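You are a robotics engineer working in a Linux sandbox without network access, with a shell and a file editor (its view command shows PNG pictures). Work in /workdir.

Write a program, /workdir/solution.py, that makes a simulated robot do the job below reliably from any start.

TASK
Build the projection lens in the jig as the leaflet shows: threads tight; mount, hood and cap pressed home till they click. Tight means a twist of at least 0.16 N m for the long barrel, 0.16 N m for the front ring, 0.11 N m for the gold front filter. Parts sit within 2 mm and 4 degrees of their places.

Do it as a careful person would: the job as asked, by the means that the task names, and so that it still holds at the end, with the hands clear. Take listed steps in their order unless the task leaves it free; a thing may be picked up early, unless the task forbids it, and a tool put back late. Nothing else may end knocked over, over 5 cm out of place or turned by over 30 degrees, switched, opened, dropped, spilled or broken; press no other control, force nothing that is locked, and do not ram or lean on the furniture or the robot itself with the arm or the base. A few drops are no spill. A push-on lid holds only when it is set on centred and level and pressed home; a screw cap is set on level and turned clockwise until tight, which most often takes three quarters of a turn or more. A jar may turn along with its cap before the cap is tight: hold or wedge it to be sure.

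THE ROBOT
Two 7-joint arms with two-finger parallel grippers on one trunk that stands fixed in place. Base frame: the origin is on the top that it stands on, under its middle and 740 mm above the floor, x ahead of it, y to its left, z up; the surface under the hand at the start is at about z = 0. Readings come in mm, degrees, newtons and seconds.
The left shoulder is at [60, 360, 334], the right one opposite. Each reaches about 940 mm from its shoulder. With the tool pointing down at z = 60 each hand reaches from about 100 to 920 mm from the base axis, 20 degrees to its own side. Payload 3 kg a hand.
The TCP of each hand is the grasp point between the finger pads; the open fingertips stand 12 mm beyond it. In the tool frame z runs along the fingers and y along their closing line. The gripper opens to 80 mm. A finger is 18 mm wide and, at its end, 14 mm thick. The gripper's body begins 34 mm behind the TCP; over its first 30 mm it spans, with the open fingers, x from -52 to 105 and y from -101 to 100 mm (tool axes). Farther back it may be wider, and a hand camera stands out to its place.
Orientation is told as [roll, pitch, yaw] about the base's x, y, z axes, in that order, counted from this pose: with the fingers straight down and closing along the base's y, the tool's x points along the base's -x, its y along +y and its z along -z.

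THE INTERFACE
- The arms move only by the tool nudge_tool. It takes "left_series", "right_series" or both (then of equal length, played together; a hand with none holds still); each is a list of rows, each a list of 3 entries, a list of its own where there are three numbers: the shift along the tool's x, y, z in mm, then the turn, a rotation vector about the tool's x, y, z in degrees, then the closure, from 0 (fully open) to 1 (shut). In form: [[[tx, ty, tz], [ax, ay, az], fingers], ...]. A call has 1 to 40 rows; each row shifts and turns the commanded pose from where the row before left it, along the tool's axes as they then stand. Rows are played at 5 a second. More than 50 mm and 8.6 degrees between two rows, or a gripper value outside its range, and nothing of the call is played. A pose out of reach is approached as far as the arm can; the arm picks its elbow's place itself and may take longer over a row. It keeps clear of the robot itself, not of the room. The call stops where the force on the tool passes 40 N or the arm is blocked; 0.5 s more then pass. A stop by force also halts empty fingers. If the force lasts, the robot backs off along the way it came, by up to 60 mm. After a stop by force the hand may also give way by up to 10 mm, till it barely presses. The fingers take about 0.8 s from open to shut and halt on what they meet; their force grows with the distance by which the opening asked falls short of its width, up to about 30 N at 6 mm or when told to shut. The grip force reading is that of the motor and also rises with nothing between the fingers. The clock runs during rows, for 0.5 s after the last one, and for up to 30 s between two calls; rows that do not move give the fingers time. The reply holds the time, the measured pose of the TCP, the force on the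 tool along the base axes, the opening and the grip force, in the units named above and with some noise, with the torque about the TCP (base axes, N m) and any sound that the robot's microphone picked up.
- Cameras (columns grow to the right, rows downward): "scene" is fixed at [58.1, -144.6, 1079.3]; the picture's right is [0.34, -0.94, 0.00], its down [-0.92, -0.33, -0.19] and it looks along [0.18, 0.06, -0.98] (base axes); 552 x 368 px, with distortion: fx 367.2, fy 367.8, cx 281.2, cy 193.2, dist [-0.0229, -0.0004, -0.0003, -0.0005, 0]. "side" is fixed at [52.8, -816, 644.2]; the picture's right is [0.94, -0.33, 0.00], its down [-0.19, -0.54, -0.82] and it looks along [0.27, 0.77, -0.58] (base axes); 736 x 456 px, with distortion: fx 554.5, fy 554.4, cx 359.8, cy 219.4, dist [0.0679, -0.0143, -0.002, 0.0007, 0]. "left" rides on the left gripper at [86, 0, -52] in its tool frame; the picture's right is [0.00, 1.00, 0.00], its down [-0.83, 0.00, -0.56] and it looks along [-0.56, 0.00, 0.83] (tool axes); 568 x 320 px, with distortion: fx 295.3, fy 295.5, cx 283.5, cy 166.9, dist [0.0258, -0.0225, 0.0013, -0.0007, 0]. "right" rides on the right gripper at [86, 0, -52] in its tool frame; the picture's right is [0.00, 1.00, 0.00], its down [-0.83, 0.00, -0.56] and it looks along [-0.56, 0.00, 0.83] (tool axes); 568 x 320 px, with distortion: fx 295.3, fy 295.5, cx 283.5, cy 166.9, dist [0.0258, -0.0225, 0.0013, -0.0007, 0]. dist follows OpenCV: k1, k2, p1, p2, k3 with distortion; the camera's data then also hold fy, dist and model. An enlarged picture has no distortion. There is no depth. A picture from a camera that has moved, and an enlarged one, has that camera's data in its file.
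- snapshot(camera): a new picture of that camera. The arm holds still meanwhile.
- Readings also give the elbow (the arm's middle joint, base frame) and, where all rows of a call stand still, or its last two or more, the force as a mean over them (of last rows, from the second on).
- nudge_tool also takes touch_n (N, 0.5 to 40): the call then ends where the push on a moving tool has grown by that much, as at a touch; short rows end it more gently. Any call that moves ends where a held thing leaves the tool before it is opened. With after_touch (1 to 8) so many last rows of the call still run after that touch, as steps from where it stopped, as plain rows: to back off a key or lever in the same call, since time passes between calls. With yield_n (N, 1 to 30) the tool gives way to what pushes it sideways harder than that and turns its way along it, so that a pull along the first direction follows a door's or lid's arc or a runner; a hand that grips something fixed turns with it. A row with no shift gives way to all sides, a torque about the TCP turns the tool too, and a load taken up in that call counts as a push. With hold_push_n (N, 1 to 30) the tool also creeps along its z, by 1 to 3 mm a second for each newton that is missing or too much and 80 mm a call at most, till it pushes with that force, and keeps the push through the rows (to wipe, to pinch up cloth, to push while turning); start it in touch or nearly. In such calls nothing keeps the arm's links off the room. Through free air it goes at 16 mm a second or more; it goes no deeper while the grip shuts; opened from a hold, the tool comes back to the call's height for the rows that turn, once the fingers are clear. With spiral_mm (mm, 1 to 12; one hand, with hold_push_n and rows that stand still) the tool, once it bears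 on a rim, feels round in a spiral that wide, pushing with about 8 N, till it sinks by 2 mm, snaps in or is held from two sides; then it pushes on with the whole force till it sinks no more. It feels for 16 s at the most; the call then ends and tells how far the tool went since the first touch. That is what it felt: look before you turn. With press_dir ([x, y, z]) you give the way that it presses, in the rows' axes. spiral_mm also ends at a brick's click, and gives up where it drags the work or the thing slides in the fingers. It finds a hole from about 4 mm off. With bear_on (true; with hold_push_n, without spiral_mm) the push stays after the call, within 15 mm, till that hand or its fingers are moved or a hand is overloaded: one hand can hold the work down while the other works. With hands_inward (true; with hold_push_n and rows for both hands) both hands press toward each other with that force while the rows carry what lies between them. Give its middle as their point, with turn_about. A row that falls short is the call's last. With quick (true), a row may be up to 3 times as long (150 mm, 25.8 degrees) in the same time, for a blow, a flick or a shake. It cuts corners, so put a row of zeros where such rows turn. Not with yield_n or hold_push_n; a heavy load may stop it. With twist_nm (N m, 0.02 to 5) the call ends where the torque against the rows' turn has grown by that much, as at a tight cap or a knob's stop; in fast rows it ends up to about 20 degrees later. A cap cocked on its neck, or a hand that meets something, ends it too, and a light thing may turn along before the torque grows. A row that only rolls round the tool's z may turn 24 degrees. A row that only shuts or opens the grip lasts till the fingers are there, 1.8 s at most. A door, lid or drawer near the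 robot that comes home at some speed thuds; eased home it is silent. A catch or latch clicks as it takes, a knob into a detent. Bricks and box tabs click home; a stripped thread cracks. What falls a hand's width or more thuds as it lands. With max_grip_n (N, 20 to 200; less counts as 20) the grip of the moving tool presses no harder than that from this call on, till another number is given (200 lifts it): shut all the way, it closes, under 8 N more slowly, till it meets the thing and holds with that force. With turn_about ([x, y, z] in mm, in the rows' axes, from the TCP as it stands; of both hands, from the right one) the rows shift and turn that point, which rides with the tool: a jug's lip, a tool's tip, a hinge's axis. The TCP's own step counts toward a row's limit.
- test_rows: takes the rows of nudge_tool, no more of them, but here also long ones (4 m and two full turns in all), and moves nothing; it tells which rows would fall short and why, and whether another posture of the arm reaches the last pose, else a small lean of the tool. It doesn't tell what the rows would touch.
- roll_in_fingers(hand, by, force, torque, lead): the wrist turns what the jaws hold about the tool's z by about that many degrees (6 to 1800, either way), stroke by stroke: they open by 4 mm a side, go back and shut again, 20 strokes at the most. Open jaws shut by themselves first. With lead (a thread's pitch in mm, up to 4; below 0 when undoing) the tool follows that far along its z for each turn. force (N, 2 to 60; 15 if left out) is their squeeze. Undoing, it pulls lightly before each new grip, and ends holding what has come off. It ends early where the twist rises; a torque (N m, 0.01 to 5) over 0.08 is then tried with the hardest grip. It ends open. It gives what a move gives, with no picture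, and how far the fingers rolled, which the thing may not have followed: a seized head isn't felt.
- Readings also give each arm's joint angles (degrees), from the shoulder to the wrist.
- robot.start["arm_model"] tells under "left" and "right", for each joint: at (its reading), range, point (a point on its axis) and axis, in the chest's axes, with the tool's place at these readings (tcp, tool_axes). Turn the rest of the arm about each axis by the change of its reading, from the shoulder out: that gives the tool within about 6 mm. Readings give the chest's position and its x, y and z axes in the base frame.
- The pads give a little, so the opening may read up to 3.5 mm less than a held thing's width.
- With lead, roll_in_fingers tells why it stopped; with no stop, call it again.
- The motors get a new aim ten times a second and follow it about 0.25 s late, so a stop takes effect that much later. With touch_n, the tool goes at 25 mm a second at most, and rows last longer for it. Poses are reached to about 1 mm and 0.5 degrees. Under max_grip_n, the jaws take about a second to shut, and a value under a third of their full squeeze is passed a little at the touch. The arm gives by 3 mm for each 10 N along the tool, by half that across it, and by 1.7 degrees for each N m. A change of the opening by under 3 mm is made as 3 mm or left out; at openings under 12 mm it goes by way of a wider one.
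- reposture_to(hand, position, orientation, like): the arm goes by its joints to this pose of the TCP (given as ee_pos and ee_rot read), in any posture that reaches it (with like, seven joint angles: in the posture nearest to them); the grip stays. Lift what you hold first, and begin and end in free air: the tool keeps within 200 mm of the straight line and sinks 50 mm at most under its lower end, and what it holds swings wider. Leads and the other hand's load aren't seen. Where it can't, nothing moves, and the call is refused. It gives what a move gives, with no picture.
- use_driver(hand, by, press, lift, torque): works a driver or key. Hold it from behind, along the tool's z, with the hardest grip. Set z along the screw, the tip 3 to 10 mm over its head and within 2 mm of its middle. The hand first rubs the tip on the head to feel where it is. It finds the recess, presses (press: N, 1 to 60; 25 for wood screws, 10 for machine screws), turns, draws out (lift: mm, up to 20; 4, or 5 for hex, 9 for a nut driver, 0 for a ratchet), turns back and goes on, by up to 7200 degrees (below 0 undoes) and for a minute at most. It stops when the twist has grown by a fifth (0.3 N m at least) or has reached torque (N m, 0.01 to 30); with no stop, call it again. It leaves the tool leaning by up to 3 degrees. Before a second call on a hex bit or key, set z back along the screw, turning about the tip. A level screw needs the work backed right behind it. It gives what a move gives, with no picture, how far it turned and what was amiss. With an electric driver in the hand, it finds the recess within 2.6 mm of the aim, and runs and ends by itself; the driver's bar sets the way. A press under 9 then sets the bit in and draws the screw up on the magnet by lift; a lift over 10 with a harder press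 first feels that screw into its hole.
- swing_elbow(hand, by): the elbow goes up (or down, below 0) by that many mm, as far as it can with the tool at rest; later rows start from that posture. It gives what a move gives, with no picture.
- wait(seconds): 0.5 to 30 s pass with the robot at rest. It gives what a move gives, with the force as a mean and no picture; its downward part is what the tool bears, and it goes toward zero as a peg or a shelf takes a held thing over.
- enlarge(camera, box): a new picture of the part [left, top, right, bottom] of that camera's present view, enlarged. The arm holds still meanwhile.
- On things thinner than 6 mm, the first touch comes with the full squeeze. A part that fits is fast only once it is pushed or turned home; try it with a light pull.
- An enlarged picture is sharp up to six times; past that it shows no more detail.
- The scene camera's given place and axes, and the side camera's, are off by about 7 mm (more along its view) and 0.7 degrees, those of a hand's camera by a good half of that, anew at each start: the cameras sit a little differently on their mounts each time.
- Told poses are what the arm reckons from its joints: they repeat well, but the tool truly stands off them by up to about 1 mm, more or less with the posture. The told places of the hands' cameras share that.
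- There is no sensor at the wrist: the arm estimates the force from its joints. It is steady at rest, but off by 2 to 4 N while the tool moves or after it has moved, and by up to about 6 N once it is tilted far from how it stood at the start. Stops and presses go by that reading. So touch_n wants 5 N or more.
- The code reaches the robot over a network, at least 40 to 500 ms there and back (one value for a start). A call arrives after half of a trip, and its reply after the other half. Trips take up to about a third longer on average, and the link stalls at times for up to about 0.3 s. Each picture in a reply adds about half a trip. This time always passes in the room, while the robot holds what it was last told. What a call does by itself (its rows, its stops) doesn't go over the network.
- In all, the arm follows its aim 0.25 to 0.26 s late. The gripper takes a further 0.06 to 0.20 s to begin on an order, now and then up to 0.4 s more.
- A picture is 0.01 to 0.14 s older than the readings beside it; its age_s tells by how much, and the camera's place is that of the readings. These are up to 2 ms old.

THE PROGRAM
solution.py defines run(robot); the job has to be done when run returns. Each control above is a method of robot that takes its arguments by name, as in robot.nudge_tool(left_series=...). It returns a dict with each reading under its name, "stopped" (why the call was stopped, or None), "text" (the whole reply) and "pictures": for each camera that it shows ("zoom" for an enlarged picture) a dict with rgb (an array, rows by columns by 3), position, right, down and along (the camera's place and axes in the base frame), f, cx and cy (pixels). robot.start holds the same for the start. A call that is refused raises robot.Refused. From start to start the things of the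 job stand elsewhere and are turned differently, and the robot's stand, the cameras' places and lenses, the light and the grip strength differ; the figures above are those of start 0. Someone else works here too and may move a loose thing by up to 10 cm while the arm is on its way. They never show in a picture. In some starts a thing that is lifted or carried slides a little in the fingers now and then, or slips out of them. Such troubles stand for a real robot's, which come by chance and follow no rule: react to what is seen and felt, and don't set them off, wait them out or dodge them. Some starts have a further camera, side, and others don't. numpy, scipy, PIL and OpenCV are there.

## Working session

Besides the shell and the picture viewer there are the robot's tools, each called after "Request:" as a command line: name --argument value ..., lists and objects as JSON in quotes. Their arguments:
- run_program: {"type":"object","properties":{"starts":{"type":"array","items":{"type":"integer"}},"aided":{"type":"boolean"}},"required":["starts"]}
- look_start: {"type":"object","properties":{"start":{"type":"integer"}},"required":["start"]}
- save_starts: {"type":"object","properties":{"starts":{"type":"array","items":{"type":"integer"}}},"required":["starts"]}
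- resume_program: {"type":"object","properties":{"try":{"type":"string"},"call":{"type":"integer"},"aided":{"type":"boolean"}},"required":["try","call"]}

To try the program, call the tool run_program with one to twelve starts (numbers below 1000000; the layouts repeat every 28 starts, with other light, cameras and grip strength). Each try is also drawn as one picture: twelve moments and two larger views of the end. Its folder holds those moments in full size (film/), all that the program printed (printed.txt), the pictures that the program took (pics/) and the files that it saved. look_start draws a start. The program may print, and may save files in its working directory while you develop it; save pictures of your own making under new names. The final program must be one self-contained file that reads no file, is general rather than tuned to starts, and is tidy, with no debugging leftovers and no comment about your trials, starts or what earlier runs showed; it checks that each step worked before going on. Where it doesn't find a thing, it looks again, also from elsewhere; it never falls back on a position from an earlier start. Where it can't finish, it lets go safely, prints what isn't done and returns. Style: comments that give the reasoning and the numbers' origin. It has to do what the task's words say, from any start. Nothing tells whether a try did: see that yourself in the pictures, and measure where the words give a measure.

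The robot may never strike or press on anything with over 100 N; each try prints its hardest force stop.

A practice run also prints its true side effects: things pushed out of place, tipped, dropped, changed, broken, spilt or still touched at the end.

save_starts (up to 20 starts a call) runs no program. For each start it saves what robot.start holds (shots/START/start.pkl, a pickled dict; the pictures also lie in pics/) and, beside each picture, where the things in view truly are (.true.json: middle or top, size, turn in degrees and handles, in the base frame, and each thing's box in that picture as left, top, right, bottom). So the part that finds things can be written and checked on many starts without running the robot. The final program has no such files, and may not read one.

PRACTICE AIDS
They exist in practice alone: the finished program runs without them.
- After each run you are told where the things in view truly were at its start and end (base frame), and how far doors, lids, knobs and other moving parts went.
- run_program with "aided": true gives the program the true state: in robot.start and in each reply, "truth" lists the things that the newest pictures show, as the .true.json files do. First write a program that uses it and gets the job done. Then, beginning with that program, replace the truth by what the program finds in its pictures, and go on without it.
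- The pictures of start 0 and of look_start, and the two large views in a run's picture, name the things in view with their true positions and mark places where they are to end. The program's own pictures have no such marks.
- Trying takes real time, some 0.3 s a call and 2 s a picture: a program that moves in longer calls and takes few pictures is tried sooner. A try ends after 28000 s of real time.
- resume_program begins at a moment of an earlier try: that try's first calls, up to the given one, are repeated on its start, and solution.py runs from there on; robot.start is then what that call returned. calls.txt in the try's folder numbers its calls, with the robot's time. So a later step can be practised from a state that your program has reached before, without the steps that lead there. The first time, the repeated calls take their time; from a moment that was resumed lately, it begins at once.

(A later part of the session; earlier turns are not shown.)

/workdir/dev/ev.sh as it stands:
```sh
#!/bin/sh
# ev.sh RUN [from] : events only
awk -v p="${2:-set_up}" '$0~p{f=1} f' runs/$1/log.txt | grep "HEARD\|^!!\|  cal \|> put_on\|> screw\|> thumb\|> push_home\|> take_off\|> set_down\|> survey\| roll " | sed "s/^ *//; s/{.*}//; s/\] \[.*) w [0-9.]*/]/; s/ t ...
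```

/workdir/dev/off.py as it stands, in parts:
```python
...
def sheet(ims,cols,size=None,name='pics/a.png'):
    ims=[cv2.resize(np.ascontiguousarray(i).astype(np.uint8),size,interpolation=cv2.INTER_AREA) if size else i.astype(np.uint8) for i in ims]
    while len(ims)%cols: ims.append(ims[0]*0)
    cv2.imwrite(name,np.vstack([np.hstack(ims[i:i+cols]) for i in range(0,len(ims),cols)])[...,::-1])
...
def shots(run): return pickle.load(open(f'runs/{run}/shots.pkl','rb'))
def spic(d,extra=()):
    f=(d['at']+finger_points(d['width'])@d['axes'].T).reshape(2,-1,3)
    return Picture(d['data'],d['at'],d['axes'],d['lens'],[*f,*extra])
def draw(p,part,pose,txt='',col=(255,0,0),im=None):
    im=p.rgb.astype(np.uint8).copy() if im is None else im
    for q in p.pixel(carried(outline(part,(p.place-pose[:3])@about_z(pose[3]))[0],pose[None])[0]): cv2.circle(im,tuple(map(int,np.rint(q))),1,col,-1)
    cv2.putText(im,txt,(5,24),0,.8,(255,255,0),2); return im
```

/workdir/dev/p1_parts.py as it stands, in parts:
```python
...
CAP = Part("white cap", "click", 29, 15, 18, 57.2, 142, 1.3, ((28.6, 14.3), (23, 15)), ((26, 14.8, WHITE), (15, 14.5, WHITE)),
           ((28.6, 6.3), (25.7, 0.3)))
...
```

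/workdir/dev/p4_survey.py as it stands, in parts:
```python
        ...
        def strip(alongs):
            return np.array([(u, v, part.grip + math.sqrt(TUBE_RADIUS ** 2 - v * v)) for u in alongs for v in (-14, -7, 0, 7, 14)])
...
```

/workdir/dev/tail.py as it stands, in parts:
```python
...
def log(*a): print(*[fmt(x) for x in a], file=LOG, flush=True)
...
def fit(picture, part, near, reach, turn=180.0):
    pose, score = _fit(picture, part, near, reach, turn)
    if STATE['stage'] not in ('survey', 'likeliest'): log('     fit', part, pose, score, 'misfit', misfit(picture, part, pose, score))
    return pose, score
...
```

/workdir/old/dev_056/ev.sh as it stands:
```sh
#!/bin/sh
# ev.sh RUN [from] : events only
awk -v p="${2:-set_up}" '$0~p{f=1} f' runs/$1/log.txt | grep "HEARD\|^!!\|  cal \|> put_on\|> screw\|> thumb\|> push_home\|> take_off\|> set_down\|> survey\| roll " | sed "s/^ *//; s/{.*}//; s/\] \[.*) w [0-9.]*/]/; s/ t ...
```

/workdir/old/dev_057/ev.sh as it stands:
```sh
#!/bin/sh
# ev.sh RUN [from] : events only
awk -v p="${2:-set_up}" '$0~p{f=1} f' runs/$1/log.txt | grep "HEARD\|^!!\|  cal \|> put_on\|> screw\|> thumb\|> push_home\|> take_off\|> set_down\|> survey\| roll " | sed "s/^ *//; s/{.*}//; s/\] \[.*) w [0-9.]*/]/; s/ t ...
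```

```bash
cd /workdir && awk '/> put_on white cap/{f=1} f' runs/057_start234/log.txt | grep -v "test:" | grep "fit\|truth\|HEARD\|>\|!!" | cut -c1-200 | tail -32
```

```text
> put_on white cap
> take <white cap [395.0, -250.5, 0.0, 0.0]>
> approach <white cap [395.0, -250.5, 0.0, 0.0]>
     truth white lens cap (397.00, -251.00, 8.00) (0.00, 15.00) yaw -93.00 tilt 0 rel [-0.6, -2.5, 46.9]
     fit white cap [397.4, -251.0, -0.1, 0.0] 0.61 misfit 0.47
     truth white lens cap (397.00, -251.00, 37.00) (30.00, 45.00) yaw -93.00 tilt 0 rel [0.1, 0.5, 11.3]
> lower white cap
     truth white lens cap (390.00, -120.00, 174.00) (166.00, 182.00) yaw -20.00 tilt 0 rel [-0.6, -0.2, 10.7]
> inspect R white cap 143.30
     truth white lens cap (390.00, -120.00, 151.00) (143.00, 158.00) yaw -107.00 tilt 0 rel [0.0, -0.0, 46.9]
     fit white cap [390.2, -120.1, 143.2, -0.3] 0.59 misfit 0.47
> fasten white cap
> push_home R white cap False
     #939 t1584 r nudg 1  [389.6, -120.8, 160.0] [-0.2, 0.0, 41.1] F [-0.5, 0.0, 9.9] T (0.24, 0.35, -0.09) w 56.20   HEARD snap  
> inspect R white cap 142
     truth white lens cap (390.00, -120.00, 149.00) (142.00, 157.00) yaw -108.00 tilt 0 rel [0.0, 0.3, 47.9]
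     fit white cap [387.7, -122.1, 141.9, -0.3] 0.38 misfit 0.68
     truth white lens cap (390.00, -120.00, 149.00) (142.00, 157.00) yaw -108.00 tilt 0 rel [-0.5, -0.8, 48.2]
     fit white cap [390.2, -123.8, 141.9, -0.3] 0.38 misfit 0.69
!! fasten the white cap is not home
> withdraw
```

```bash
cd /workdir && dev/ev.sh 057_start227 | tail -9 | cut -c1-700; cat dev/off.py
```

```text
blue cell
long barrel|> set_down|SCREW|#332 r roll [389.5 -20.2 97.7] 720.00|#335 r roll [389.7 -20.3 98.1] 206.00 pop OFF|#336 r [389.7 -20.4 98.0] snap|#338 r roll [390.0 -20.6 98.2] 134.00 TW|#341 r roll [390.0 -20.4 98.9] 2.00 TW|#344 r roll [390.1 -21.0 98.5] 1.00 TW
aperture ring
orange trim ring
focus ring
front ring|SCREW|#416 r roll [390.3 -19.8 115.0] 720.00|#419 r roll [390.0 -20.4 117.7] 350.00 TW|#422 r roll [390.1 -20.1 118.5] 1.00 TW|#425 r roll [390.2 -20.1 118.5] 2.00 TW
gold front filter|SCREW|#446 r roll [390.1 -20.2 134.3] 720.00|#449 r roll [390.3 -19.8 134.9] 2.00 TW|#452 r roll [390.1 -20.2 134.7] 2.00 TW
lens hood|> set_down|P|#774 r [390.0 -20.3 140.8] snap
white cap|P|#835 r [389.4 -20.5 159.0] snap|!! fasten the white cap is not home|
import pickle,json,glob,numpy as np,cv2,sys,time,os
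os.chdir('/workdir')
for f in ('p0_head.py','p1_parts.py' if os.path.exists('dev/p1_parts.py') else 'tmp_consts.py','p2_motion.py','p3_vision.py','p4_survey.py','p4b_stray.py'): exec(compile(open('dev/'+f).read(),f,'exec'))
def load(s): return pickle.load(open(f'runs/039_start{s}/survey.pkl','rb'))
def pic(d,lens=np.zeros(6)): return Picture(d['data'],lens,d['fingers'])
def sheet(ims,cols,size=None,name='pics/a.png'):
    ims=[cv2.resize(np.ascontiguousarray(i).astype(np.uint8),size,interpolation=cv2.INTER_AREA) if size else i.astype(np.uint8) for i in ims]
    while len(ims)%cols: ims.append(ims[0]*0)
    cv2.imwrite(name,np.vstack([np.hstack(ims[i:i+cols]) for i in range(0,len(ims),cols)])[...,::-1])
np.set_printoptions(suppress=True,linewidth=200)
PART={p.name:p for p in STEPS}
def shots(run): return pickle.load(open(f'runs/{run}/shots.pkl','rb'))
def spic(d,extra=()):
    f=(d['at']+finger_points(d['width'])@d['axes'].T).reshape(2,-1,3)
    return Picture(d['data'],d['at'],d['axes'],d['lens'],[*f,*extra])
def draw(p,part,pose,txt='',col=(255,0,0),im=None):
    im=p.rgb.astype(np.uint8).copy() if im is None else im
    for q in p.pixel(carried(outline(part,(p.place-pose[:3])@about_z(pose[3]))[0],pose[None])[0]): cv2.circle(im,tuple(map(int,np.rint(q))),1,col,-1)
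    cv2.putText(im,txt,(5,24),0,.8,(255,255,0),2); return im
```

```bash
cd /workdir && cat > dev/t40.py <<'EOF'
exec(open('/workdir/dev/off.py').read())
ims=[]
for run in ('057_start227','057_start234'):
    S=[s for s in shots(run) if s['tag']=='inspect'][-3:]
    for i,d in enumerate(S):
        p=spic(d); place=d['jig'][:3]+[0,0,143.3 if i==0 else 142]
        pose,score=fit(p,CAP,np.r_[place,0],8,6)
        ims.append(draw(p,CAP,pose,'%.2f %s'%(score,np.round(pose[:2]-d['jig'][:2],1))))
sheet(ims,3,(568,320))
EOF
python3 dev/t40.py
```

```text
(no output)
```

View /workdir/pics/a.png

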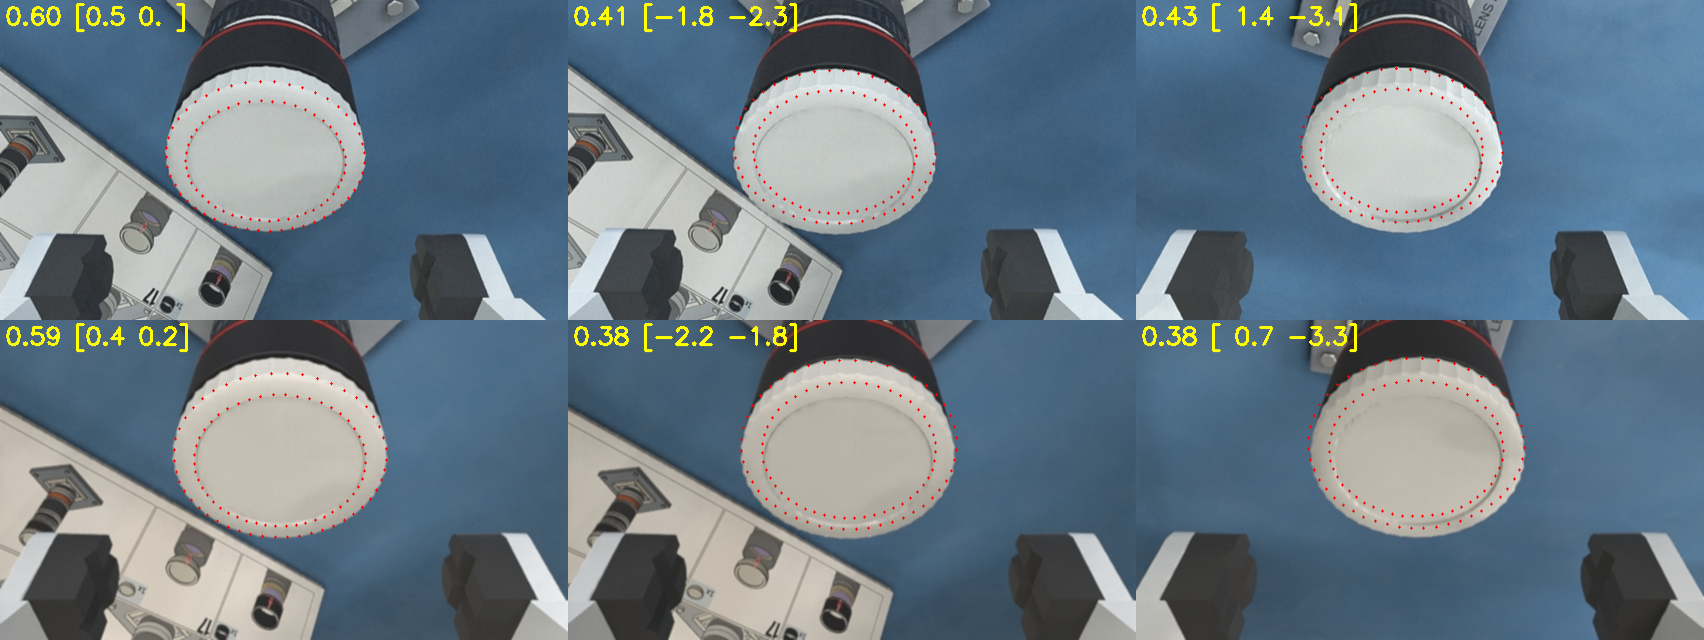

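```bash
cd /workdir && cat > dev/t41.py <<'EOF'
import glob,re
for f in sorted(glob.glob('runs/05[2-47]_start*/log.txt')):
    L=[l for l in open(f) if 'test:' not in l]; part=''; prev=None
    for i,l in enumerate(L):
        if l.startswith('> put_on'): part=l[9:].strip()
        m=re.search(r'F \[(.*?)\].* w ([\d.]+)',l)
        if m:
            w=float(m[2])
            if 'snap' in l and prev and w>prev[0]+3:
                nxt=next((x for x in L[i:] if 'truth' in x),'')
                print(f[5:17],part,'| prev',prev[1].split()[3],'pop' in prev[1],'|',' '.join(l.split()[0:1]),nxt.strip()[6:75])
            prev=(w,l)
EOF
python3 dev/t41.py; echo; for f in runs/05[347]_start*/log.txt; do awk '/> fasten white cap/{f=1} f' $f | grep -B1 "HEARD snap" | sed 's/.*F \[[^,]*,[^,]*, \([^]]*\)\].*/\1/' | head -1 | tr '\n' ' '; done
```

```text
052_start121 long barrel | prev roll True | #635 blue lens cell (340.00, -20.00, 99.00) (91.00, 108.00) yaw -172.00 ti
052_start122 long barrel | prev roll True | #395 blue lens cell (390.00, -120.00, 99.00) (91.00, 108.00) yaw -173.00 t
052_start126 long barrel | prev roll True | #501 blue lens cell (390.00, -20.00, 99.00) (91.00, 108.00) yaw 29.00 tilt
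052_start126 white cap | prev nudg False | #1044 white lens cap (390.00, -20.00, 149.00) (142.00, 157.00) yaw -164.00 
052_start128 long barrel | prev roll True | #729 blue lens cell (390.00, 80.00, 99.00) (91.00, 108.00) yaw 163.00 tilt
052_start129 long barrel | prev roll True | #386 blue lens cell (340.00, -70.00, 99.00) (91.00, 108.00) yaw -110.00 ti
052_start130 long barrel | prev roll True | #937 blue lens cell (390.00, -120.00, 99.00) (91.00, 108.00) yaw -77.00 ti
052_start130 long barrel | prev roll True | #940 blue lens cell (390.00, -120.00, 99.00) (91.00, 108.00) yaw -77.00 ti
052_start130 white cap | prev nudg False | #1456 white lens cap (390.00, -120.00, 149.00) (142.00, 157.00) yaw 33.00 t
053_start148 long barrel | prev roll True | #975 blue lens cell (340.00, 30.00, 99.00) (91.00, 108.00) yaw 1.00 tilt 0
053_start148 front ring | prev roll True | #1592 front ring (340.00, 30.00, 109.00) (99.00, 120.00) yaw 96.00 tilt 0 r
053_start151 long barrel | prev roll True | #594 blue lens cell (340.00, -20.00, 99.00) (91.00, 108.00) yaw 9.00 tilt 
053_start151 long barrel | prev roll True | #597 blue lens cell (340.00, -20.00, 99.00) (91.00, 108.00) yaw 9.00 tilt 
053_start155 long barrel | prev roll True | #1057 blue lens cell (340.00, -20.00, 99.00) (91.00, 108.00) yaw -101.00 ti
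053_start159 white cap | prev nudg False | #532 white lens cap (390.00, -20.00, 149.00) (142.00, 157.00) yaw -51.00 t
053_start160 long barrel | prev roll True | #338 blue lens cell (390.00, -20.00, 99.00) (91.00, 108.00) yaw -144.00 ti
053_start161 long barrel | prev roll True | #379 blue lens cell (390.00, -120.00, 99.00) (91.00, 108.00) yaw 175.00 ti
053_start162 long barrel | prev roll True | #407 blue lens cell (390.00, -20.00, 99.00) (91.00, 108.00) yaw 151.00 til
053_start162 long barrel | prev roll True | #410 blue lens cell (390.00, -20.00, 99.00) (91.00, 108.00) yaw 151.00 til
053_start162 white cap | prev nudg True | #1480 white lens cap (390.00, -20.00, 149.00) (142.00, 157.00) yaw 92.00 ti
053_start163 long barrel | prev roll True | #354 blue lens cell (390.00, -120.00, 99.00) (91.00, 108.00) yaw -137.00 t
053_start163 long barrel | prev roll True | #357 blue lens cell (390.00, -120.00, 99.00) (91.00, 108.00) yaw -137.00 t
053_start163 long barrel | prev roll True | #363 blue lens cell (390.00, -120.00, 99.00) (91.00, 108.00) yaw -137.00 t
053_start164 long barrel | prev roll True | #720 blue lens cell (340.00, 29.00, 99.00) (91.00, 108.00) yaw 34.00 tilt 
053_start165 long barrel | prev roll True | #420 blue lens cell (390.00, -19.00, 99.00) (91.00, 108.00) yaw 168.00 til
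053_start165 long barrel | prev roll True | #423 blue lens cell (390.00, -19.00, 99.00) (91.00, 108.00) yaw 168.00 til
054_start169 focus ring | prev nudg False | #674 front ring (277.00, -271.00, 10.00) (0.00, 21.00) yaw -57.00 tilt 0 r
054_start171 long barrel | prev roll True | #596 blue lens cell (390.00, -20.00, 99.00) (91.00, 108.00) yaw -87.00 til
054_start171 long barrel | prev roll True | #599 blue lens cell (390.00, -20.00, 99.00) (91.00, 108.00) yaw -87.00 til
054_start172 long barrel | prev roll True | #664 blue lens cell (390.00, -21.00, 99.00) (91.00, 108.00) yaw -172.00 ti
054_start172 long barrel | prev roll True | #667 blue lens cell (390.00, -21.00, 99.00) (91.00, 108.00) yaw -172.00 ti
054_start173 long barrel | prev roll True | #592 blue lens cell (390.00, -120.00, 99.00) (91.00, 108.00) yaw -178.00 t
054_start179 long barrel | prev roll True | #343 blue lens cell (340.00, -20.00, 99.00) (91.00, 108.00) yaw -111.00 ti
054_start180 long barrel | prev roll True | #350 blue lens cell (390.00, -120.00, 99.00) (91.00, 108.00) yaw 126.00 ti
054_start184 long barrel | prev roll True | #634 blue lens cell (390.00, 80.00, 99.00) (91.00, 108.00) yaw 162.00 tilt
054_start186 long barrel | prev roll True | #612 blue lens cell (390.00, -120.00, 100.00) (91.00, 108.00) yaw -78.00 t
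054_start186 long barrel | prev roll True | #615 blue lens cell (390.00, -120.00, 100.00) (91.00, 108.00) yaw -78.00 t
054_start186 long barrel | prev roll True | #618 blue lens cell (390.00, -120.00, 100.00) (91.00, 108.00) yaw -78.00 t
054_start193 long barrel | prev roll True | #359 blue lens cell (390.00, -20.00, 99.00) (91.00, 108.00) yaw -178.00 ti
054_start193 focus ring | prev nudg False | #837 front ring (523.00, -244.00, 10.00) (0.00, 21.00) yaw -146.00 tilt 0 
054_start194 long barrel | prev roll True | #441 blue lens cell (340.00, -20.00, 99.00) (91.00, 108.00) yaw -164.00 ti
054_start194 long barrel | prev roll True | #447 blue lens cell (340.00, -20.00, 99.00) (91.00, 108.00) yaw -164.00 ti
057_start223 long barrel | prev roll True | #330 blue lens cell (390.00, 80.00, 99.00) (91.00, 108.00) yaw 179.00 tilt
057_start223 long barrel | prev roll True | #333 blue lens cell (390.00, 80.00, 99.00) (91.00, 108.00) yaw 179.00 tilt
057_start225 long barrel | prev roll True | #641 blue lens cell (390.00, -20.00, 99.00) (91.00, 108.00) yaw -78.00 til
057_start226 long barrel | prev roll True | #338 blue lens cell (390.00, -20.00, 99.00) (91.00, 108.00) yaw 36.00 tilt
057_start226 long barrel | prev roll True | #341 blue lens cell (390.00, -20.00, 99.00) (91.00, 108.00) yaw 36.00 tilt
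057_start227 long barrel | prev roll True | #336 blue lens cell (390.00, -20.00, 99.00) (91.00, 108.00) yaw -102.00 ti
057_start227 white cap | prev nudg False | #835 white lens cap (390.00, -20.00, 151.00) (143.00, 158.00) yaw -49.00 t
057_start228 long barrel | prev roll True | #644 blue lens cell (390.00, -20.00, 99.00) (91.00, 108.00) yaw 175.00 til
057_start229 long barrel | prev roll True | #319 blue lens cell (390.00, -120.00, 99.00) (91.00, 108.00) yaw -179.00 t
057_start229 long barrel | prev roll True | #322 blue lens cell (390.00, -120.00, 99.00) (91.00, 108.00) yaw -179.00 t
057_start230 long barrel | prev roll True | #329 blue lens cell (390.00, -120.00, 99.00) (91.00, 108.00) yaw -46.00 ti
057_start231 long barrel | prev roll True | #343 blue lens cell (390.00, -20.00, 99.00) (91.00, 108.00) yaw -82.00 til
057_start231 white cap | prev nudg False | #531 white lens cap (390.00, -20.00, 149.00) (142.00, 157.00) yaw 2.00 til
057_start232 long barrel | prev roll True | #352 blue lens cell (340.00, 30.00, 100.00) (91.00, 108.00) yaw 172.00 til
057_start232 long barrel | prev roll True | #358 blue lens cell (340.00, 30.00, 100.00) (91.00, 108.00) yaw 172.00 til
057_start232 white cap | prev nudg True | #540 white lens cap (340.00, 30.00, 150.00) (142.00, 157.00) yaw -42.00 ti
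057_start233 long barrel | prev roll True | #644 blue lens cell (340.00, -20.00, 99.00) (91.00, 108.00) yaw 134.00 til
057_start234 focus ring | prev nudg True | #798 blue lens cell (391.00, -120.00, 99.00) (91.00, 108.00) yaw -160.00 t

13.9 16.5 18.5 0.0 15.1 9.2 10.2 14.4 12.7 15.8 11.7 11.1 11.3 11.1 14.6 16.4 27.2 24.2 16.7 18.0 10.9 19.5 15.0 1.7 16.8 -0.3 17.5 17.9 16.0 9.0 
```

```bash
cd /workdir && for r in 053_start159 057_start231 057_start232 053_start162 052_start126; do echo == $r; awk '/> fasten white cap/{f=1} f' runs/$r/log.txt | grep -v "test:" | grep -B5 "HEARD snap" | tail -6 | sed 's/^ *//; s/ T (.*)//' | cut -c1-130; done; echo; awk '/> fasten lens hood/{f=1} /> put_on white/{f=0} f' runs/057_start227/log.txt | grep -v "test:" | sed 's/^ *//; s/ T (.*)//' | cut -c1-130 | tail -14
```

```text
== 053_start159
#527 t1030 r nudg 1  [389.5, -19.3, 161.0] [-0.1, 0.0, 51.0] F [-1.0, -1.7, 3.5] w 56.10    
#528 t1031 r nudg 1  [389.6, -19.6, 161.0] [0.0, -0.1, 51.0] F [-0.6, 0.6, 5.1] w 56.10    
#529 t1032 r nudg 1  [389.3, -19.5, 160.9] [-0.1, -0.2, 51.0] F [-0.2, -0.1, 8.0] w 56.10    
#530 t1033 r nudg 1  [389.8, -19.9, 159.8] [0.0, -0.1, 51.0] F [-2.5, -0.8, 9.4] w 56.10    
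#531 t1034 r nudg 2  [389.0, -19.7, 160.1] [-0.1, 0.0, 51.0] F [0.4, -0.6, 0.0] w 56.10    
#532 t1035 r nudg 2  [389.0, -19.7, 160.1] [-0.1, 0.0, 51.0] F [-0.1, -0.1, -0.3] w 73.00  HEARD snap  
== 057_start231
#526 t1139 r nudg 1  [389.9, -19.6, 160.9] [0.2, -0.1, 51.0] F [0.0, 0.1, 9.0] w 56.60     
#527 t1140 r nudg 1  [389.6, -19.7, 160.8] [0.1, -0.2, 51.0] F [0.4, 0.0, 11.7] w 56.60     
#528 t1142 r nudg 1  [389.5, -19.7, 160.7] [0.1, -0.2, 51.0] F [0.3, -0.2, 14.9] w 56.60     
#529 t1142 r nudg 1  [390.0, -19.8, 159.7] [0.1, -0.3, 51.0] F [0.6, 0.0, 17.9] w 56.60   HEARD pop  
#530 t1144 r nudg 2  [390.0, -19.8, 159.9] [0.1, 0.0, 51.0] F [0.1, 0.6, 2.3] w 56.60   HEARD snap  
#531 t1146 r nudg 2  [390.0, -19.9, 159.9] [0.1, 0.0, 51.0] F [0.5, 0.2, 1.4] w 73.60   HEARD snap  
== 057_start232
#535 t995 r nudg 1  [339.7, 30.2, 160.7] [0.2, -0.1, 65.4] F [0.1, -1.6, 9.4] w 56.30     
#536 t996 r nudg 1  [339.6, 30.3, 160.6] [0.1, -0.2, 65.4] F [0.1, -2.0, 11.5] w 56.30     
#537 t997 r nudg 1  [339.6, 30.0, 160.5] [0.1, -0.3, 65.5] F [-0.3, -1.0, 16.0] w 56.30     
#538 t998 r nudg 1  [339.7, 29.6, 159.9] [0.0, -0.3, 65.4] F [0.5, -1.3, 16.5] w 56.30   HEARD snap  
#539 t999 r nudg 2  [339.9, 29.8, 160.2] [0.2, 0.0, 65.5] F [-0.3, -1.2, 1.1] w 56.30   HEARD pop  
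#540 t1000 r nudg 2  [339.9, 29.8, 160.2] [0.2, 0.0, 65.4] F [-0.5, -1.1, -0.1] w 73.50   HEARD snap  
== 053_start162
#1475 t1170 r nudg 1  [389.7, -20.5, 160.8] [0.1, 0.0, 66.0] F [-0.8, -0.4, 5.8] w 56.40    
#1476 t1171 r nudg 1  [389.7, -20.5, 160.8] [0.1, -0.1, 66.0] F [-1.0, -0.3, 8.0] w 56.40    
#1477 t1172 r nudg 1  [389.8, -20.5, 160.7] [0.1, -0.1, 66.0] F [-1.2, -0.7, 10.2] w 56.40    
#1478 t1172 r nudg 1  [390.2, -20.4, 159.9] [0.1, -0.1, 66.0] F [-2.7, -1.0, 13.4] w 56.40  HEARD snap  
#1479 t1174 r nudg 2  [390.0, -20.4, 160.1] [0.2, 0.1, 66.0] F [-1.3, -0.4, 0.2] w 56.40  HEARD pop  
#1480 t1175 r nudg 2  [390.0, -20.4, 160.1] [0.2, 0.1, 66.0] F [-1.5, -0.9, -0.8] w 73.60  HEARD snap  
== 052_start126
#1039 t1511 r nudg 1  [389.8, -20.4, 160.3] [0.1, -0.3, 42.8] F [0.2, 1.2, 15.6] w 56.50    
#1040 t1512 r nudg 1  [389.9, -20.1, 160.2] [0.0, -0.3, 42.8] F [-1.2, -0.3, 20.2] w 56.50    
#1041 t1513 r nudg 1  [390.0, -20.0, 160.2] [0.0, -0.3, 42.8] F [-1.9, -1.1, 22.4] w 56.50    
#1042 t1514 r nudg 1  [389.9, -20.2, 160.1] [0.1, -0.4, 42.8] F [-1.5, 0.0, 24.1] w 56.50    
#1043 t1515 r nudg 2  [389.7, -20.3, 160.5] [0.0, 0.1, 42.8] F [0.7, -0.1, -0.1] w 56.50    
#1044 t1517 r nudg 2  [389.7, -20.3, 160.4] [0.0, 0.1, 42.8] F [0.7, -0.4, -0.9] w 73.40  HEARD snap  

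#770 t1097 r nudg 1  [390.4, -19.9, 142.2] [-0.2, -0.2, 47.3] F [1.6, 0.5, 6.7] w 58.50     
#771 t1098 r nudg 1  [390.6, -19.9, 142.1] [-0.1, -0.1, 47.3] F [-0.1, 0.6, 9.4] w 58.50     
#772 t1099 r nudg 1  [390.3, -20.0, 142.0] [-0.2, -0.3, 47.3] F [0.9, 0.8, 13.3] w 58.50     
#773 t1100 r nudg 1  [390.2, -20.1, 141.9] [-0.2, -0.4, 47.3] F [0.6, 0.5, 15.4] w 58.50     
#774 t1101 r nudg 1  [390.0, -20.3, 140.8] [-0.2, -0.2, 47.3] F [0.2, 0.6, 16.2] w 58.50   HEARD snap  
#775 t1102 r nudg 2  [390.2, -20.2, 140.9] [-0.1, 0.0, 47.3] F [1.0, 1.4, -0.3] w 58.50     
#776 t1103 r nudg 2  [390.2, -20.2, 140.8] [-0.1, 0.0, 47.3] F [0.9, 1.5, -0.6] w 74.50     
< push_home True
> inspect R lens hood 120
#777 t1104 r nudg 3  [390.0, -20.0, 187.5] [-0.1, -0.1, 47.3] F [1.7, 1.0, -2.3] w 74.50     
truth lens hood (390.00, -20.00, 134.00) (120.00, 148.00) yaw -169.00 tilt 0 rel [0.1, 0.1, 53.5]
fit lens hood [390.4, -20.2, 119.7, 0.1] 0.77 misfit 0.95
< inspect True
clicks 2
```

```bash
cd /workdir && sed -n '830,840p' runs/057_start227/calls.txt | cut -c1-150; cat > solution.py <<'EOF'
import numpy as np
def run(robot):
    def show(r, tag):
        print(tag, r['right_ee_pos'], r['right_ft_force'], r['right_grip_width'], r.get('heard'))
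    def truth():
        r = robot.enlarge(camera='right', box=[100, 60, 468, 268])
        print([(t['name'], t['centre'], t['foot_top_z']) for t in r.get('truth', []) if 'cap' in t['name'] or 'hood' in t['name'] or 'mount' in t['name']])
    def n(dz, w, rows=1):
        return robot.nudge_tool(right_series=[[[0, 0, dz / rows], [0, 0, 0], 1 - w / 80]] * rows)
    show(robot.start, 'start')
    show(n(-38, 73, 4), 'up'); truth()
    show(n(0, 41, 2), 'shut')
    show(n(25, 41, 5), 'down')
    for i in range(16):
        r = n(1.2, 41); show(r, 'press')
        if r['right_ft_force'][2] > 33: break
    show(n(-40, 41, 8), 'up'); truth()
EOF
```

```text
830 1169.3 s nudge_tool
831 1170.2 s nudge_tool
832 1171.1 s nudge_tool
833 1172.1 s nudge_tool
834 1173.2 s nudge_tool
835 1174.7 s nudge_tool
836 1175.8 s nudge_tool
837 1176.0 s enlarge
838 1177.2 s nudge_tool
839 1179.9 s nudge_tool
840 1180.1 s enlarge
```

Request:
resume_program --try "057_start227" --call 835 --aided true

```text
start 227: the program ran to its end; ended at 1194 s after 19 calls; force stops 0; side effects: none; picture: runs/058_start227/film.png
truly, at the start (base frame, mm): gold lens cell middle [291.0, 167.0, 8.0], turned 32.0 degrees; spacer ring middle [400.0, 173.0, 7.0], turned 25.0 degrees; red lens cell middle [254.0, 7.0, 8.0], turned 144.0 degrees; aperture stop middle [257.0, 266.0, 7.0], turned 164.0 degrees; green lens cell middle [383.0, 329.0, 8.0], turned -102.0 degrees; spacer ring middle [439.0, 261.0, 7.0], turned 88.0 degrees; blue lens cell middle [504.0, 30.0, 8.0], turned 18.0 degrees; aperture ring middle [167.0, -90.0, 8.0], turned 89.0 degrees; orange trim ring middle [282.0, -128.0, 6.0], turned -177.0 degrees; ribbed focus ring middle [513.0, -77.0, 22.0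], turned 171.0 degrees; square lens mount middle [180.0, 159.0, 10.0], turned 131.0 degrees; long barrel middle [552.0, -369.0, 25.0], turned -132.0 degrees; front ring middle [396.0, -149.0, 10.0], turned -87.0 degrees; gold front filter middle [414.0, -260.0, 7.0], turned -73.0 degrees; lens hood middle [164.0, -257.0, 14.0], turned -29.0 degrees; white lens cap middle [320.0, -379.0, 8.0], turned -55.0 degrees
truly, at the end (base frame, mm): gold lens cell middle [390.0, -20.0, 34.0], turned -6.0 degrees; spacer ring middle [390.0, -20.0, 45.0], turned -13.0 degrees; red lens cell middle [390.0, -20.0, 56.0], turned 153.0 degrees; aperture stop middle [390.0, -20.0, 66.0], turned 94.0 degrees; green lens cell middle [390.0, -20.0, 77.0], turned 160.0 degrees; spacer ring middle [390.0, -20.0, 88.0], turned 10.0 degrees; blue lens cell middle [390.0, -20.0, 99.0], turned -102.0 degrees; aperture ring middle [390.0, -20.0, 35.0], turned 9.0 degrees; orange trim ring middle [391.0, -20.0, 49.0], turned 132.0 degrees; ribbed focus ring middle [390.0, -20.0, 76.0], turned -146.0 degrees; square lens mount middle [390.0, -20.0, 20.0], turned 90.0 degrees; long barrel middle [390.0, -20.0, 65.0], turned -95.0 degrees; front ring middle [390.0, -20.0, 109.0], turned -122.0 degrees; gold front filter middle [390.0, -20.0, 123.0], turned -92.0 degrees; lens hood middle [390.0, -20.0, 134.0], turned -169.0 degrees; white lens cap middle [390.0, -20.0, 151.0], turned -50.0 degrees
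start [389.4, -20.4, 159.3] [1.2, 2.5, -1.5] 72.9 snap
up [389.4, -20.1, 197.1] [2.3, 1.1, -2.0] 72.9 None
[('square lens mount', [390.0, -20.0, 20.0], [10.0, 30.0]), ('lens hood', [390.0, -20.0, 134.0], [120.0, 148.0]), ('white lens cap', [390.0, -20.0, 151.0], [143.0, 158.0])]
shut [389.5, -20.0, 197.0] [2.3, 1.2, -2.0] 41.0 None
down [389.7, -20.4, 172.3] [1.1, 1.9, -1.9] 41.0 None
press [389.4, -20.4, 170.8] [1.2, 1.5, -2.2] 41.0 None
press [389.5, -20.0, 170.5] [1.2, 1.8, -0.6] 41.1 None
press [389.5, -20.0, 170.5] [1.0, 1.5, 1.3] 41.1 None
press [389.8, -19.8, 170.4] [-0.8, 0.7, 7.5] 41.1 None
press [389.9, -19.8, 170.4] [-1.9, 0.2, 10.3] 41.1 None
press [389.7, -19.6, 170.4] [-0.4, -0.8, 12.7] 41.1 None
press [390.2, -19.9, 170.2] [-3.3, -1.4, 16.3] 41.1 pop
press [390.0, -19.7, 170.1] [-2.2, -2.5, 19.2] 41.1 snap
press [390.0, -19.8, 170.1] [-1.3, -0.5, 21.1] 41.1 None
press [390.1, -19.8, 170.0] [-3.5, -1.1, 26.9] 41.1 pop
press [390.2, -19.8, 170.0] [-3.7, -1.2, 29.2] 41.1 None
press [390.3, -19.8, 170.0] [-4.4, -1.3, 32.4] 41.1 None
press [390.3, -19.7, 170.0] [-5.9, -2.3, 35.8] 41.1 None
up [389.5, -20.7, 196.3] [1.7, 3.0, -2.1] 41.0 None
[('square lens mount', [390.0, -20.0, 20.0], [10.0, 30.0]), ('lens hood', [390.0, -20.0, 134.0], [120.0, 148.0]), ('white lens cap', [390.0, -20.0, 151.0], [143.0, 158.0])]
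```

```bash
cd /workdir && cat > solution.py <<'EOF'
import numpy as np
def run(robot):
    def show(r, tag):
        print(tag, r['right_ee_pos'], r['right_ft_force'], r['right_grip_width'], r.get('heard'))
    def truth():
        r = robot.enlarge(camera='right', box=[100, 60, 468, 268])
        print([(t['name'], t['centre'], t['foot_top_z']) for t in r.get('truth', []) if 'cap' in t['name'] or 'hood' in t['name'] or 'mount' in t['name']])
    def n(dz, w, rows=1):
        return robot.nudge_tool(right_series=[[[0, 0, dz / rows], [0, 0, 0], 1 - w / 80]] * rows)
    show(n(-1.5, 73, 2), 'up')
    show(n(0, 0, 2), 'shut')
    for i in range(8):
        r = n(-1.0, 0); show(r, 'pull')
    truth()
EOF
```

```text
(no output)
```

Request:
resume_program --try "057_start227" --call 835 --aided true

```text
start 227: the program ran to its end; ended at 1186 s after 11 calls; force stops 0; side effects: pl cap is still touched; picture: runs/059_start227/film.png
truly, at the start (base frame, mm): gold lens cell middle [291.0, 167.0, 8.0], turned 32.0 degrees; spacer ring middle [400.0, 173.0, 7.0], turned 25.0 degrees; red lens cell middle [254.0, 7.0, 8.0], turned 144.0 degrees; aperture stop middle [257.0, 266.0, 7.0], turned 164.0 degrees; green lens cell middle [383.0, 329.0, 8.0], turned -102.0 degrees; spacer ring middle [439.0, 261.0, 7.0], turned 88.0 degrees; blue lens cell middle [504.0, 30.0, 8.0], turned 18.0 degrees; aperture ring middle [167.0, -90.0, 8.0], turned 89.0 degrees; orange trim ring middle [282.0, -128.0, 6.0], turned -177.0 degrees; ribbed focus ring middle [513.0, -77.0, 22.0], turned 171.0 degrees; square lens mount middle [180.0, 159.0, 10.0], turned 131.0 degrees; long barrel middle [552.0, -369.0, 25.0], turned -132.0 degrees; front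 ring middle [396.0, -149.0, 10.0], turned -87.0 degrees; gold front filter middle [414.0, -260.0, 7.0], turned -73.0 degrees; lens hood middle [164.0, -257.0, 14.0], turned -29.0 degrees; white lens cap middle [320.0, -379.0, 8.0], turned -55.0 degrees
truly, at the end (base frame, mm): aperture ring middle [390.0, -20.0, 35.0], turned 9.0 degrees; orange trim ring middle [390.0, -20.0, 49.0], turned 133.0 degrees; ribbed focus ring middle [390.0, -20.0, 76.0], turned -145.0 degrees; square lens mount middle [390.0, -20.0, 20.0], turned 90.0 degrees; long barrel middle [390.0, -20.0, 65.0], turned -95.0 degrees; front ring middle [390.0, -20.0, 109.0], turned -122.0 degrees; gold front filter middle [390.0, -20.0, 123.0], turned -92.0 degrees; lens hood middle [390.0, -20.0, 134.0], turned -169.0 degrees; white lens cap middle [390.0, -19.0, 158.0], turned -49.0 degrees; lens leaflet middle [661.0, -24.0, 133.0], turned -90.0 degrees
up [389.3, -20.5, 160.6] [1.4, 3.1, -2.4] 72.9 None
shut [389.7, -20.5, 161.4] [1.4, 3.1, -2.6] 55.9 None
pull [389.7, -20.5, 161.4] [1.5, 3.1, -2.4] 55.9 None
pull [389.7, -20.5, 161.4] [1.8, 3.3, -5.5] 55.9 None
pull [389.6, -20.6, 161.4] [2.1, 3.5, -8.9] 55.9 None
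pull [389.6, -20.6, 161.4] [2.1, 3.8, -12.8] 55.9 None
pull [389.6, -20.6, 161.5] [2.5, 4.0, -16.1] 55.9 None
pull [389.4, -19.9, 167.9] [1.7, 1.0, -2.0] 55.9 pop
pull [389.2, -20.1, 168.3] [1.3, 2.0, -2.1] 55.9 None
pull [389.3, -19.9, 169.2] [0.9, 1.9, -2.9] 55.9 None
[('square lens mount', [390.0, -20.0, 20.0], [10.0, 30.0]), ('lens hood', [390.0, -20.0, 134.0], [120.0, 148.0]), ('white lens cap', [390.0, -19.0, 158.0], [151.0, 166.0])]
```

```bash
cd /workdir && awk '/> put_on aperture ring/{f=1} f' runs/057_start233/log.txt > /tmp/l233.txt; grep -v "test:" /tmp/l233.txt | head -22 | cut -c1-260; echo; grep "test:" /tmp/l233.txt | sed 's/row [0-9, ]*/row N/; s/[0-9]\+/N/g' | sort | uniq -c | sort -rn | head -8; grep -n "^>\|^!!" /tmp/l233.txt | cut -c1-120 | head -24
```

```text
> put_on aperture ring
> take <aperture ring [214.4, -300.7, 0.0, 0.0]>
> approach <aperture ring [214.4, -300.7, 0.0, 0.0]>
     #657 t881 r nudg 18  [498.9, -480.2, 349.1] [0.2, -0.1, 0.0] F [-0.6, 2.6, -1.2] T (-0.14, 0.10, 0.09) w 62.80     
     #898 t992 l nudg 4  [500.2, 480.0, 349.9] [-0.1, 0.2, -0.2] F [0.2, -1.9, 0.0] T (0.41, 0.05, 0.17) w 68.80     
     #900 t997 r nudg 18  [234.2, -288.6, 51.3] [-0.2, 35.1, 29.7] F [1.4, 1.5, -1.6] T (0.00, 0.26, 0.11) w 68.80     
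  < approach (R, [214.4, -300.7, 18.0, 30.0, 35.0])
     truth aperture ring (216.00, -300.00, 8.00) (0.00, 16.00) yaw -58.00 tilt 0 rel [-7.3, -0.7, 47.8]
     fit aperture ring [216.2, -299.2, -0.0, 0.0] 0.88 misfit 0.27
     #902 t999 r nudg 2  [236.8, -286.5, 44.3] [0.3, 33.1, 29.8] F [8.7, 7.3, 17.3] T (0.61, -0.68, 0.02) w 68.80     
     #903 t1001 r nudg 15 {'touch_n': 10.0} [236.4, -287.1, 41.9] [0.5, 32.3, 29.7] F [-0.5, 2.2, -0.4] T (-0.10, -0.05, 0.09) w 68.80    stopped in row 3 (right hand): the force on the tool changed 
     #904 t1002 r nudg 3  [255.7, -276.1, 75.9] [0.0, 32.7, 29.5] F [0.1, 0.4, -4.0] T (-0.12, 0.13, 0.00) w 68.80     
!! take the hand did not get down to the aperture ring
!! put_on the hand did not get down to the aperture ring
> survey
     #906 t1007 r nudg 18  [500.5, -479.3, 350.8] [-0.1, 0.1, 0.0] F [0.6, 3.5, -3.0] T (-0.32, -0.07, 0.13) w 68.80     
     #907 t1009 r nudg 5  [539.9, -329.6, 330.5] [-0.1, 19.8, -0.2] F [-0.2, 1.2, -1.1] T (-0.08, 0.01, 0.16) w 68.80     
     #911 t1014 r nudg 5  [419.9, -399.8, 331.0] [0.1, 36.0, 0.1] F [-1.2, 2.2, -2.7] T (0.03, -0.03, 0.17) w 68.80     
     #917 t1020 r nudg 9  [299.3, -139.9, 329.8] [-0.3, 40.1, 0.0] F [0.5, 1.8, -1.1] T (-0.06, -0.15, 0.19) w 68.80     
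     #924 t1026 r nudg 6  [469.3, -40.2, 329.3] [0.0, 25.3, 0.2] F [-1.0, 1.0, -1.4] T (-0.14, -0.14, 0.16) w 68.80     
     #929 t1033 r nudg 15  [499.3, -480.4, 349.8] [0.2, -0.1, 0.0] F [0.7, 2.1, -3.6] T (-0.07, 0.09, 0.04) w 68.80     
     #931 t1035 l nudg 4  [500.3, 479.8, 349.8] [-0.1, 0.2, -0.2] F [-0.6, -0.4, -0.1] T (0.16, 0.00, 0.07) w 68.80     

    739       test: left hand would fall short: row N(row N: the arm would meet the other arm; short by N.N mm and
    503       test: left hand would fall short: row N(row N: the arm would meet the other arm; short by N.N mm and N.N
    334       test: left hand would fall short: row N(row N: the arm would meet the other arm; short by N.N mm a
    330       test: left hand would fall short: row N(row N: the arm would meet the other arm; short by N.N mm and N
    304       test: left hand would fall short: row N(row N: the arm would meet the other arm; short by N.N mm and N.N de
    262       test: left hand would fall short: row N(row N: the arm would meet the other arm; short by N.N mm an
    259       test: left hand would fall short: row N(row N: the arm would meet the other arm; short by N.N mm and N.
    178       test: left hand would fall short: row N(row N: the arm would meet the other arm; short by N.N mm 
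1:> put_on aperture ring
2:> take <aperture ring [214.4, -300.7, 0.0, 0.0]>
3:> approach <aperture ring [214.4, -300.7, 0.0, 0.0]>
252:!! take the hand did not get down to the aperture ring
253:!! put_on the hand did not get down to the aperture ring
254:> survey
267:> put_on aperture ring
268:> recover aperture ring
456:!! LOOK r10 v2 m0.23 t3 | true t0 z8 err0
457:> take <aperture ring [216.4, -299.8, 0.0, 157.4]>
458:> approach <aperture ring [216.4, -299.8, 0.0, 157.4]>
1232:!! approach neither hand can get at the aperture ring
1233:!! take neither hand can get at the aperture ring
1234:!! put_on neither hand can get at the aperture ring
1235:> survey
1248:> put_on aperture ring
1249:> recover aperture ring
1409:!! LOOK r10 v2 m0.26 t17 | true t0 z8 err1
1410:> take <aperture ring [216.5, -298.5, 8.5, 240.7, 17.9]>
1411:> approach <aperture ring [216.5, -298.5, 8.5, 240.7, 17.9]>
2234:!! approach neither hand can get at the aperture ring
2235:!! take neither hand can get at the aperture ring
2236:!! recover neither hand can get at the aperture ring
2237:!! put_on neither hand can get at the aperture ring
```

```bash
cd /workdir && cat dev/t32.py | head -40; ls runs/057_start233/film | head -20
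```

```text
import sys,copy; sys.path.insert(0,'/workdir/dev')
from off import *
exec(open('dev/p5_job.py').read())
L=pickle.load(open('dev/layouts.pkl','rb'))
NAMES={'gold lens cell':'gold cell','red lens cell':'red cell','green lens cell':'green cell','blue lens cell':'blue cell','ribbed focus ring':'focus ring','square lens mount':'square mount','white lens cap':'white cap'}
st=pickle.load(open('shots/0/start.pkl','rb'))
class R: start=st
def make(k):
    job=Job(R()); table,leaf,jig,things=L[k]
    job.room.table,job.room.leaflet,job.room.jig=table,leaf,np.r_[np.round(jig[:2]/10)*10,0,0]
    for a in job.arms: a.jig=job.room.jig
    for t in things:
        n=NAMES.get(t['name'],t['name']); part=LYING_BARREL if n=='long barrel' else PART[n]
        job.room.things.append(Thing(part,np.r_[t['centre'][:2],0,t['yaw']]))
    return job
if __name__=='__main__':
  for k in sorted(L):
    job=make(k); room=job.room; out=[]
    for th in room.things:
        turn=max(i for i,s in enumerate(STEPS) if s.name==th.part.name)
        later=copy.copy(room); later.tower=max([0]+[s.seat+s.height for s in STEPS[:turn]])
        later.things=[t for t in room.things if t.part.name in [s.name for s in STEPS[turn:]]]
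        def best(r):
            job.room=r; v=[job.room_for(a,th,g) for a in job.arms for c,g in grasps(th,a)]; job.room=room
            return max(v),sum(x>2 for x in v)
        b=best(later)
        if b[0]<12: out.append(f'{th.part.name} {th.pose[:2]} later {b[0]:.1f}/{b[1]} now %.1f/%d'%best(room))
    print(k,out)
00_0s.png
01_81s.png
02_168s.png
03_263s.png
04_507s.png
05_791s.png
06_1088s.png
07_1489s.png
08_2033s.png
09_2372s.png
10_2767s.png
11_3139s.png
```

```bash
cd /workdir && grep "  things" runs/057_start233/log.txt | cut -c1-900 | sed -n '1p;2p'; grep -n "> put_on\|> set_down\|> take " runs/057_start233/log.txt | cut -c1-90 | head -40 | tr '\n' '|'; cat > dev/t42.py <<'EOF'
exec(open('/workdir/dev/off.py').read())
S=shots('057_start233')
i=[k for k,s in enumerate(S) if s['tag']=='take'][-1]
st=[s for s in S if s['tag']=='stray'][:2]
ims=[S[i]['data']['rgb']]+[s['data']['rgb'] for s in st]
im=cv2.imread('runs/057_start233/film/06_1088s.png')[...,::-1]; ims.append(im)
sheet(ims,2,(640,380))
EOF
python3 dev/t42.py
```

```text
  things (<spacer ring [455.1, 29.6, 0.0, 0.0]>, <aperture ring [214.4, -300.7, 0.0, 0.0]>, <spacer ring [371.3, 206.4, 0.0, 0.0]>, <square mount [216.2, 170.8, 0.0, 0.9]>, <gold cell [278.9, 263.1, 0.0, 0.0]>, <focus ring [342.6, -247.5, 0.0, 0.0]>, <red cell [135.7, 129.7, 0.0, 0.0]>, <blue cell [450.5, -95.8, 0.0, 0.0]>, <white cap [419.9, -449.6, 0.0, 0.0]>, <orange trim ring [307.2, -161.7, 0.0, 0.0]>, <long barrel_ [442.0, -241.4, 0.0, 63.8]>, <aperture stop [207.3, 273.7, 0.0, 0.0]>, <front ring [611.4, -363.1, 0.0, 0.0]>, <lens hood [185.1, 20.6, 0.0, 0.0]>, <gold front filter [86.3, -69.7, 0.0, 0.0]>, <green cell [333.6, 401.9, 0.0, 0.0]>)
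  things (<aperture ring [214.8, -300.5, 0.0, 0.0]>, <white cap [420.5, -449.2, 0.0, 0.0]>, <focus ring [273.2, -251.1, 0.0, 0.0]>, <front ring [611.7, -362.7, 0.0, 0.0]>, <orange trim ring [307.1, -162.0, 0.0, 0.0]>, <gold front filter [87.0, -69.8, 0.0, 0.0]>, <lens hood [185.9, 20.5, 0.0, 0.0]>)
49:> put_on square mount|50:> take <square mount [216.2, 170.8, 0.0, 0.9]>|92:> put_on gold cell|93:> take <gold cell [278.9, 263.1, 0.0, 0.0]>|118:> put_on spacer ring|119:> take <spacer ring [455.1, 29.6, 0.0, 0.0]>|144:> put_on red cell|145:> take <red cell [135.7, 129.7, 0.0, 0.0]>|170:> put_on aperture stop|171:> take <aperture stop [207.3, 273.7, 0.0, 0.0]>|463:> set_down|470:> take <aperture stop [324.0, 135.0, 0.0, -40.4]>|495:> put_on green cell|496:> take <green cell [333.6, 401.9, 0.0, 0.0]>|521:> put_on spacer ring|522:> take <spacer ring [371.3, 206.4, 0.0, 0.0]>|547:> put_on blue cell|548:> take <blue cell [450.5, -95.8, 0.0, 0.0]>|561:> set_down|568:> take <blue cell [424.0, 110.0, -0.0, -127.8]>|593:> put_on long barrel|594:> take <long barrel_ [442.0, -241.4, 0.0, 63.8]>|606:> set_down|613:> take <long barrel_ [449.0, -265.0, -0.0, -76.3]>|625:> set_down|632:> take <long barrel [474.0, -290.0, -0.0, 99.6]>|677:> put_on aperture ring|678:> take <aperture ring [214.4, -300.7, 0.0, 0.0]>|943:> put_on aperture ring|1133:> take <aperture ring [216.4, -299.8, 0.0, 157.4]>|1924:> put_on aperture ring|2086:> take <aperture ring [216.5, -298.5, 8.5, 240.7, 17.9]>|2927:> put_on aperture ring|3089:> take <aperture ring [215.9, -299.7, 9.4, 334.6, 5.3]>|3858:> put_on aperture ring|4020:> take <aperture ring [217.0, -300.0, 9.7, 183.7, 15.0]>|4836:> put_on aperture ring|
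```

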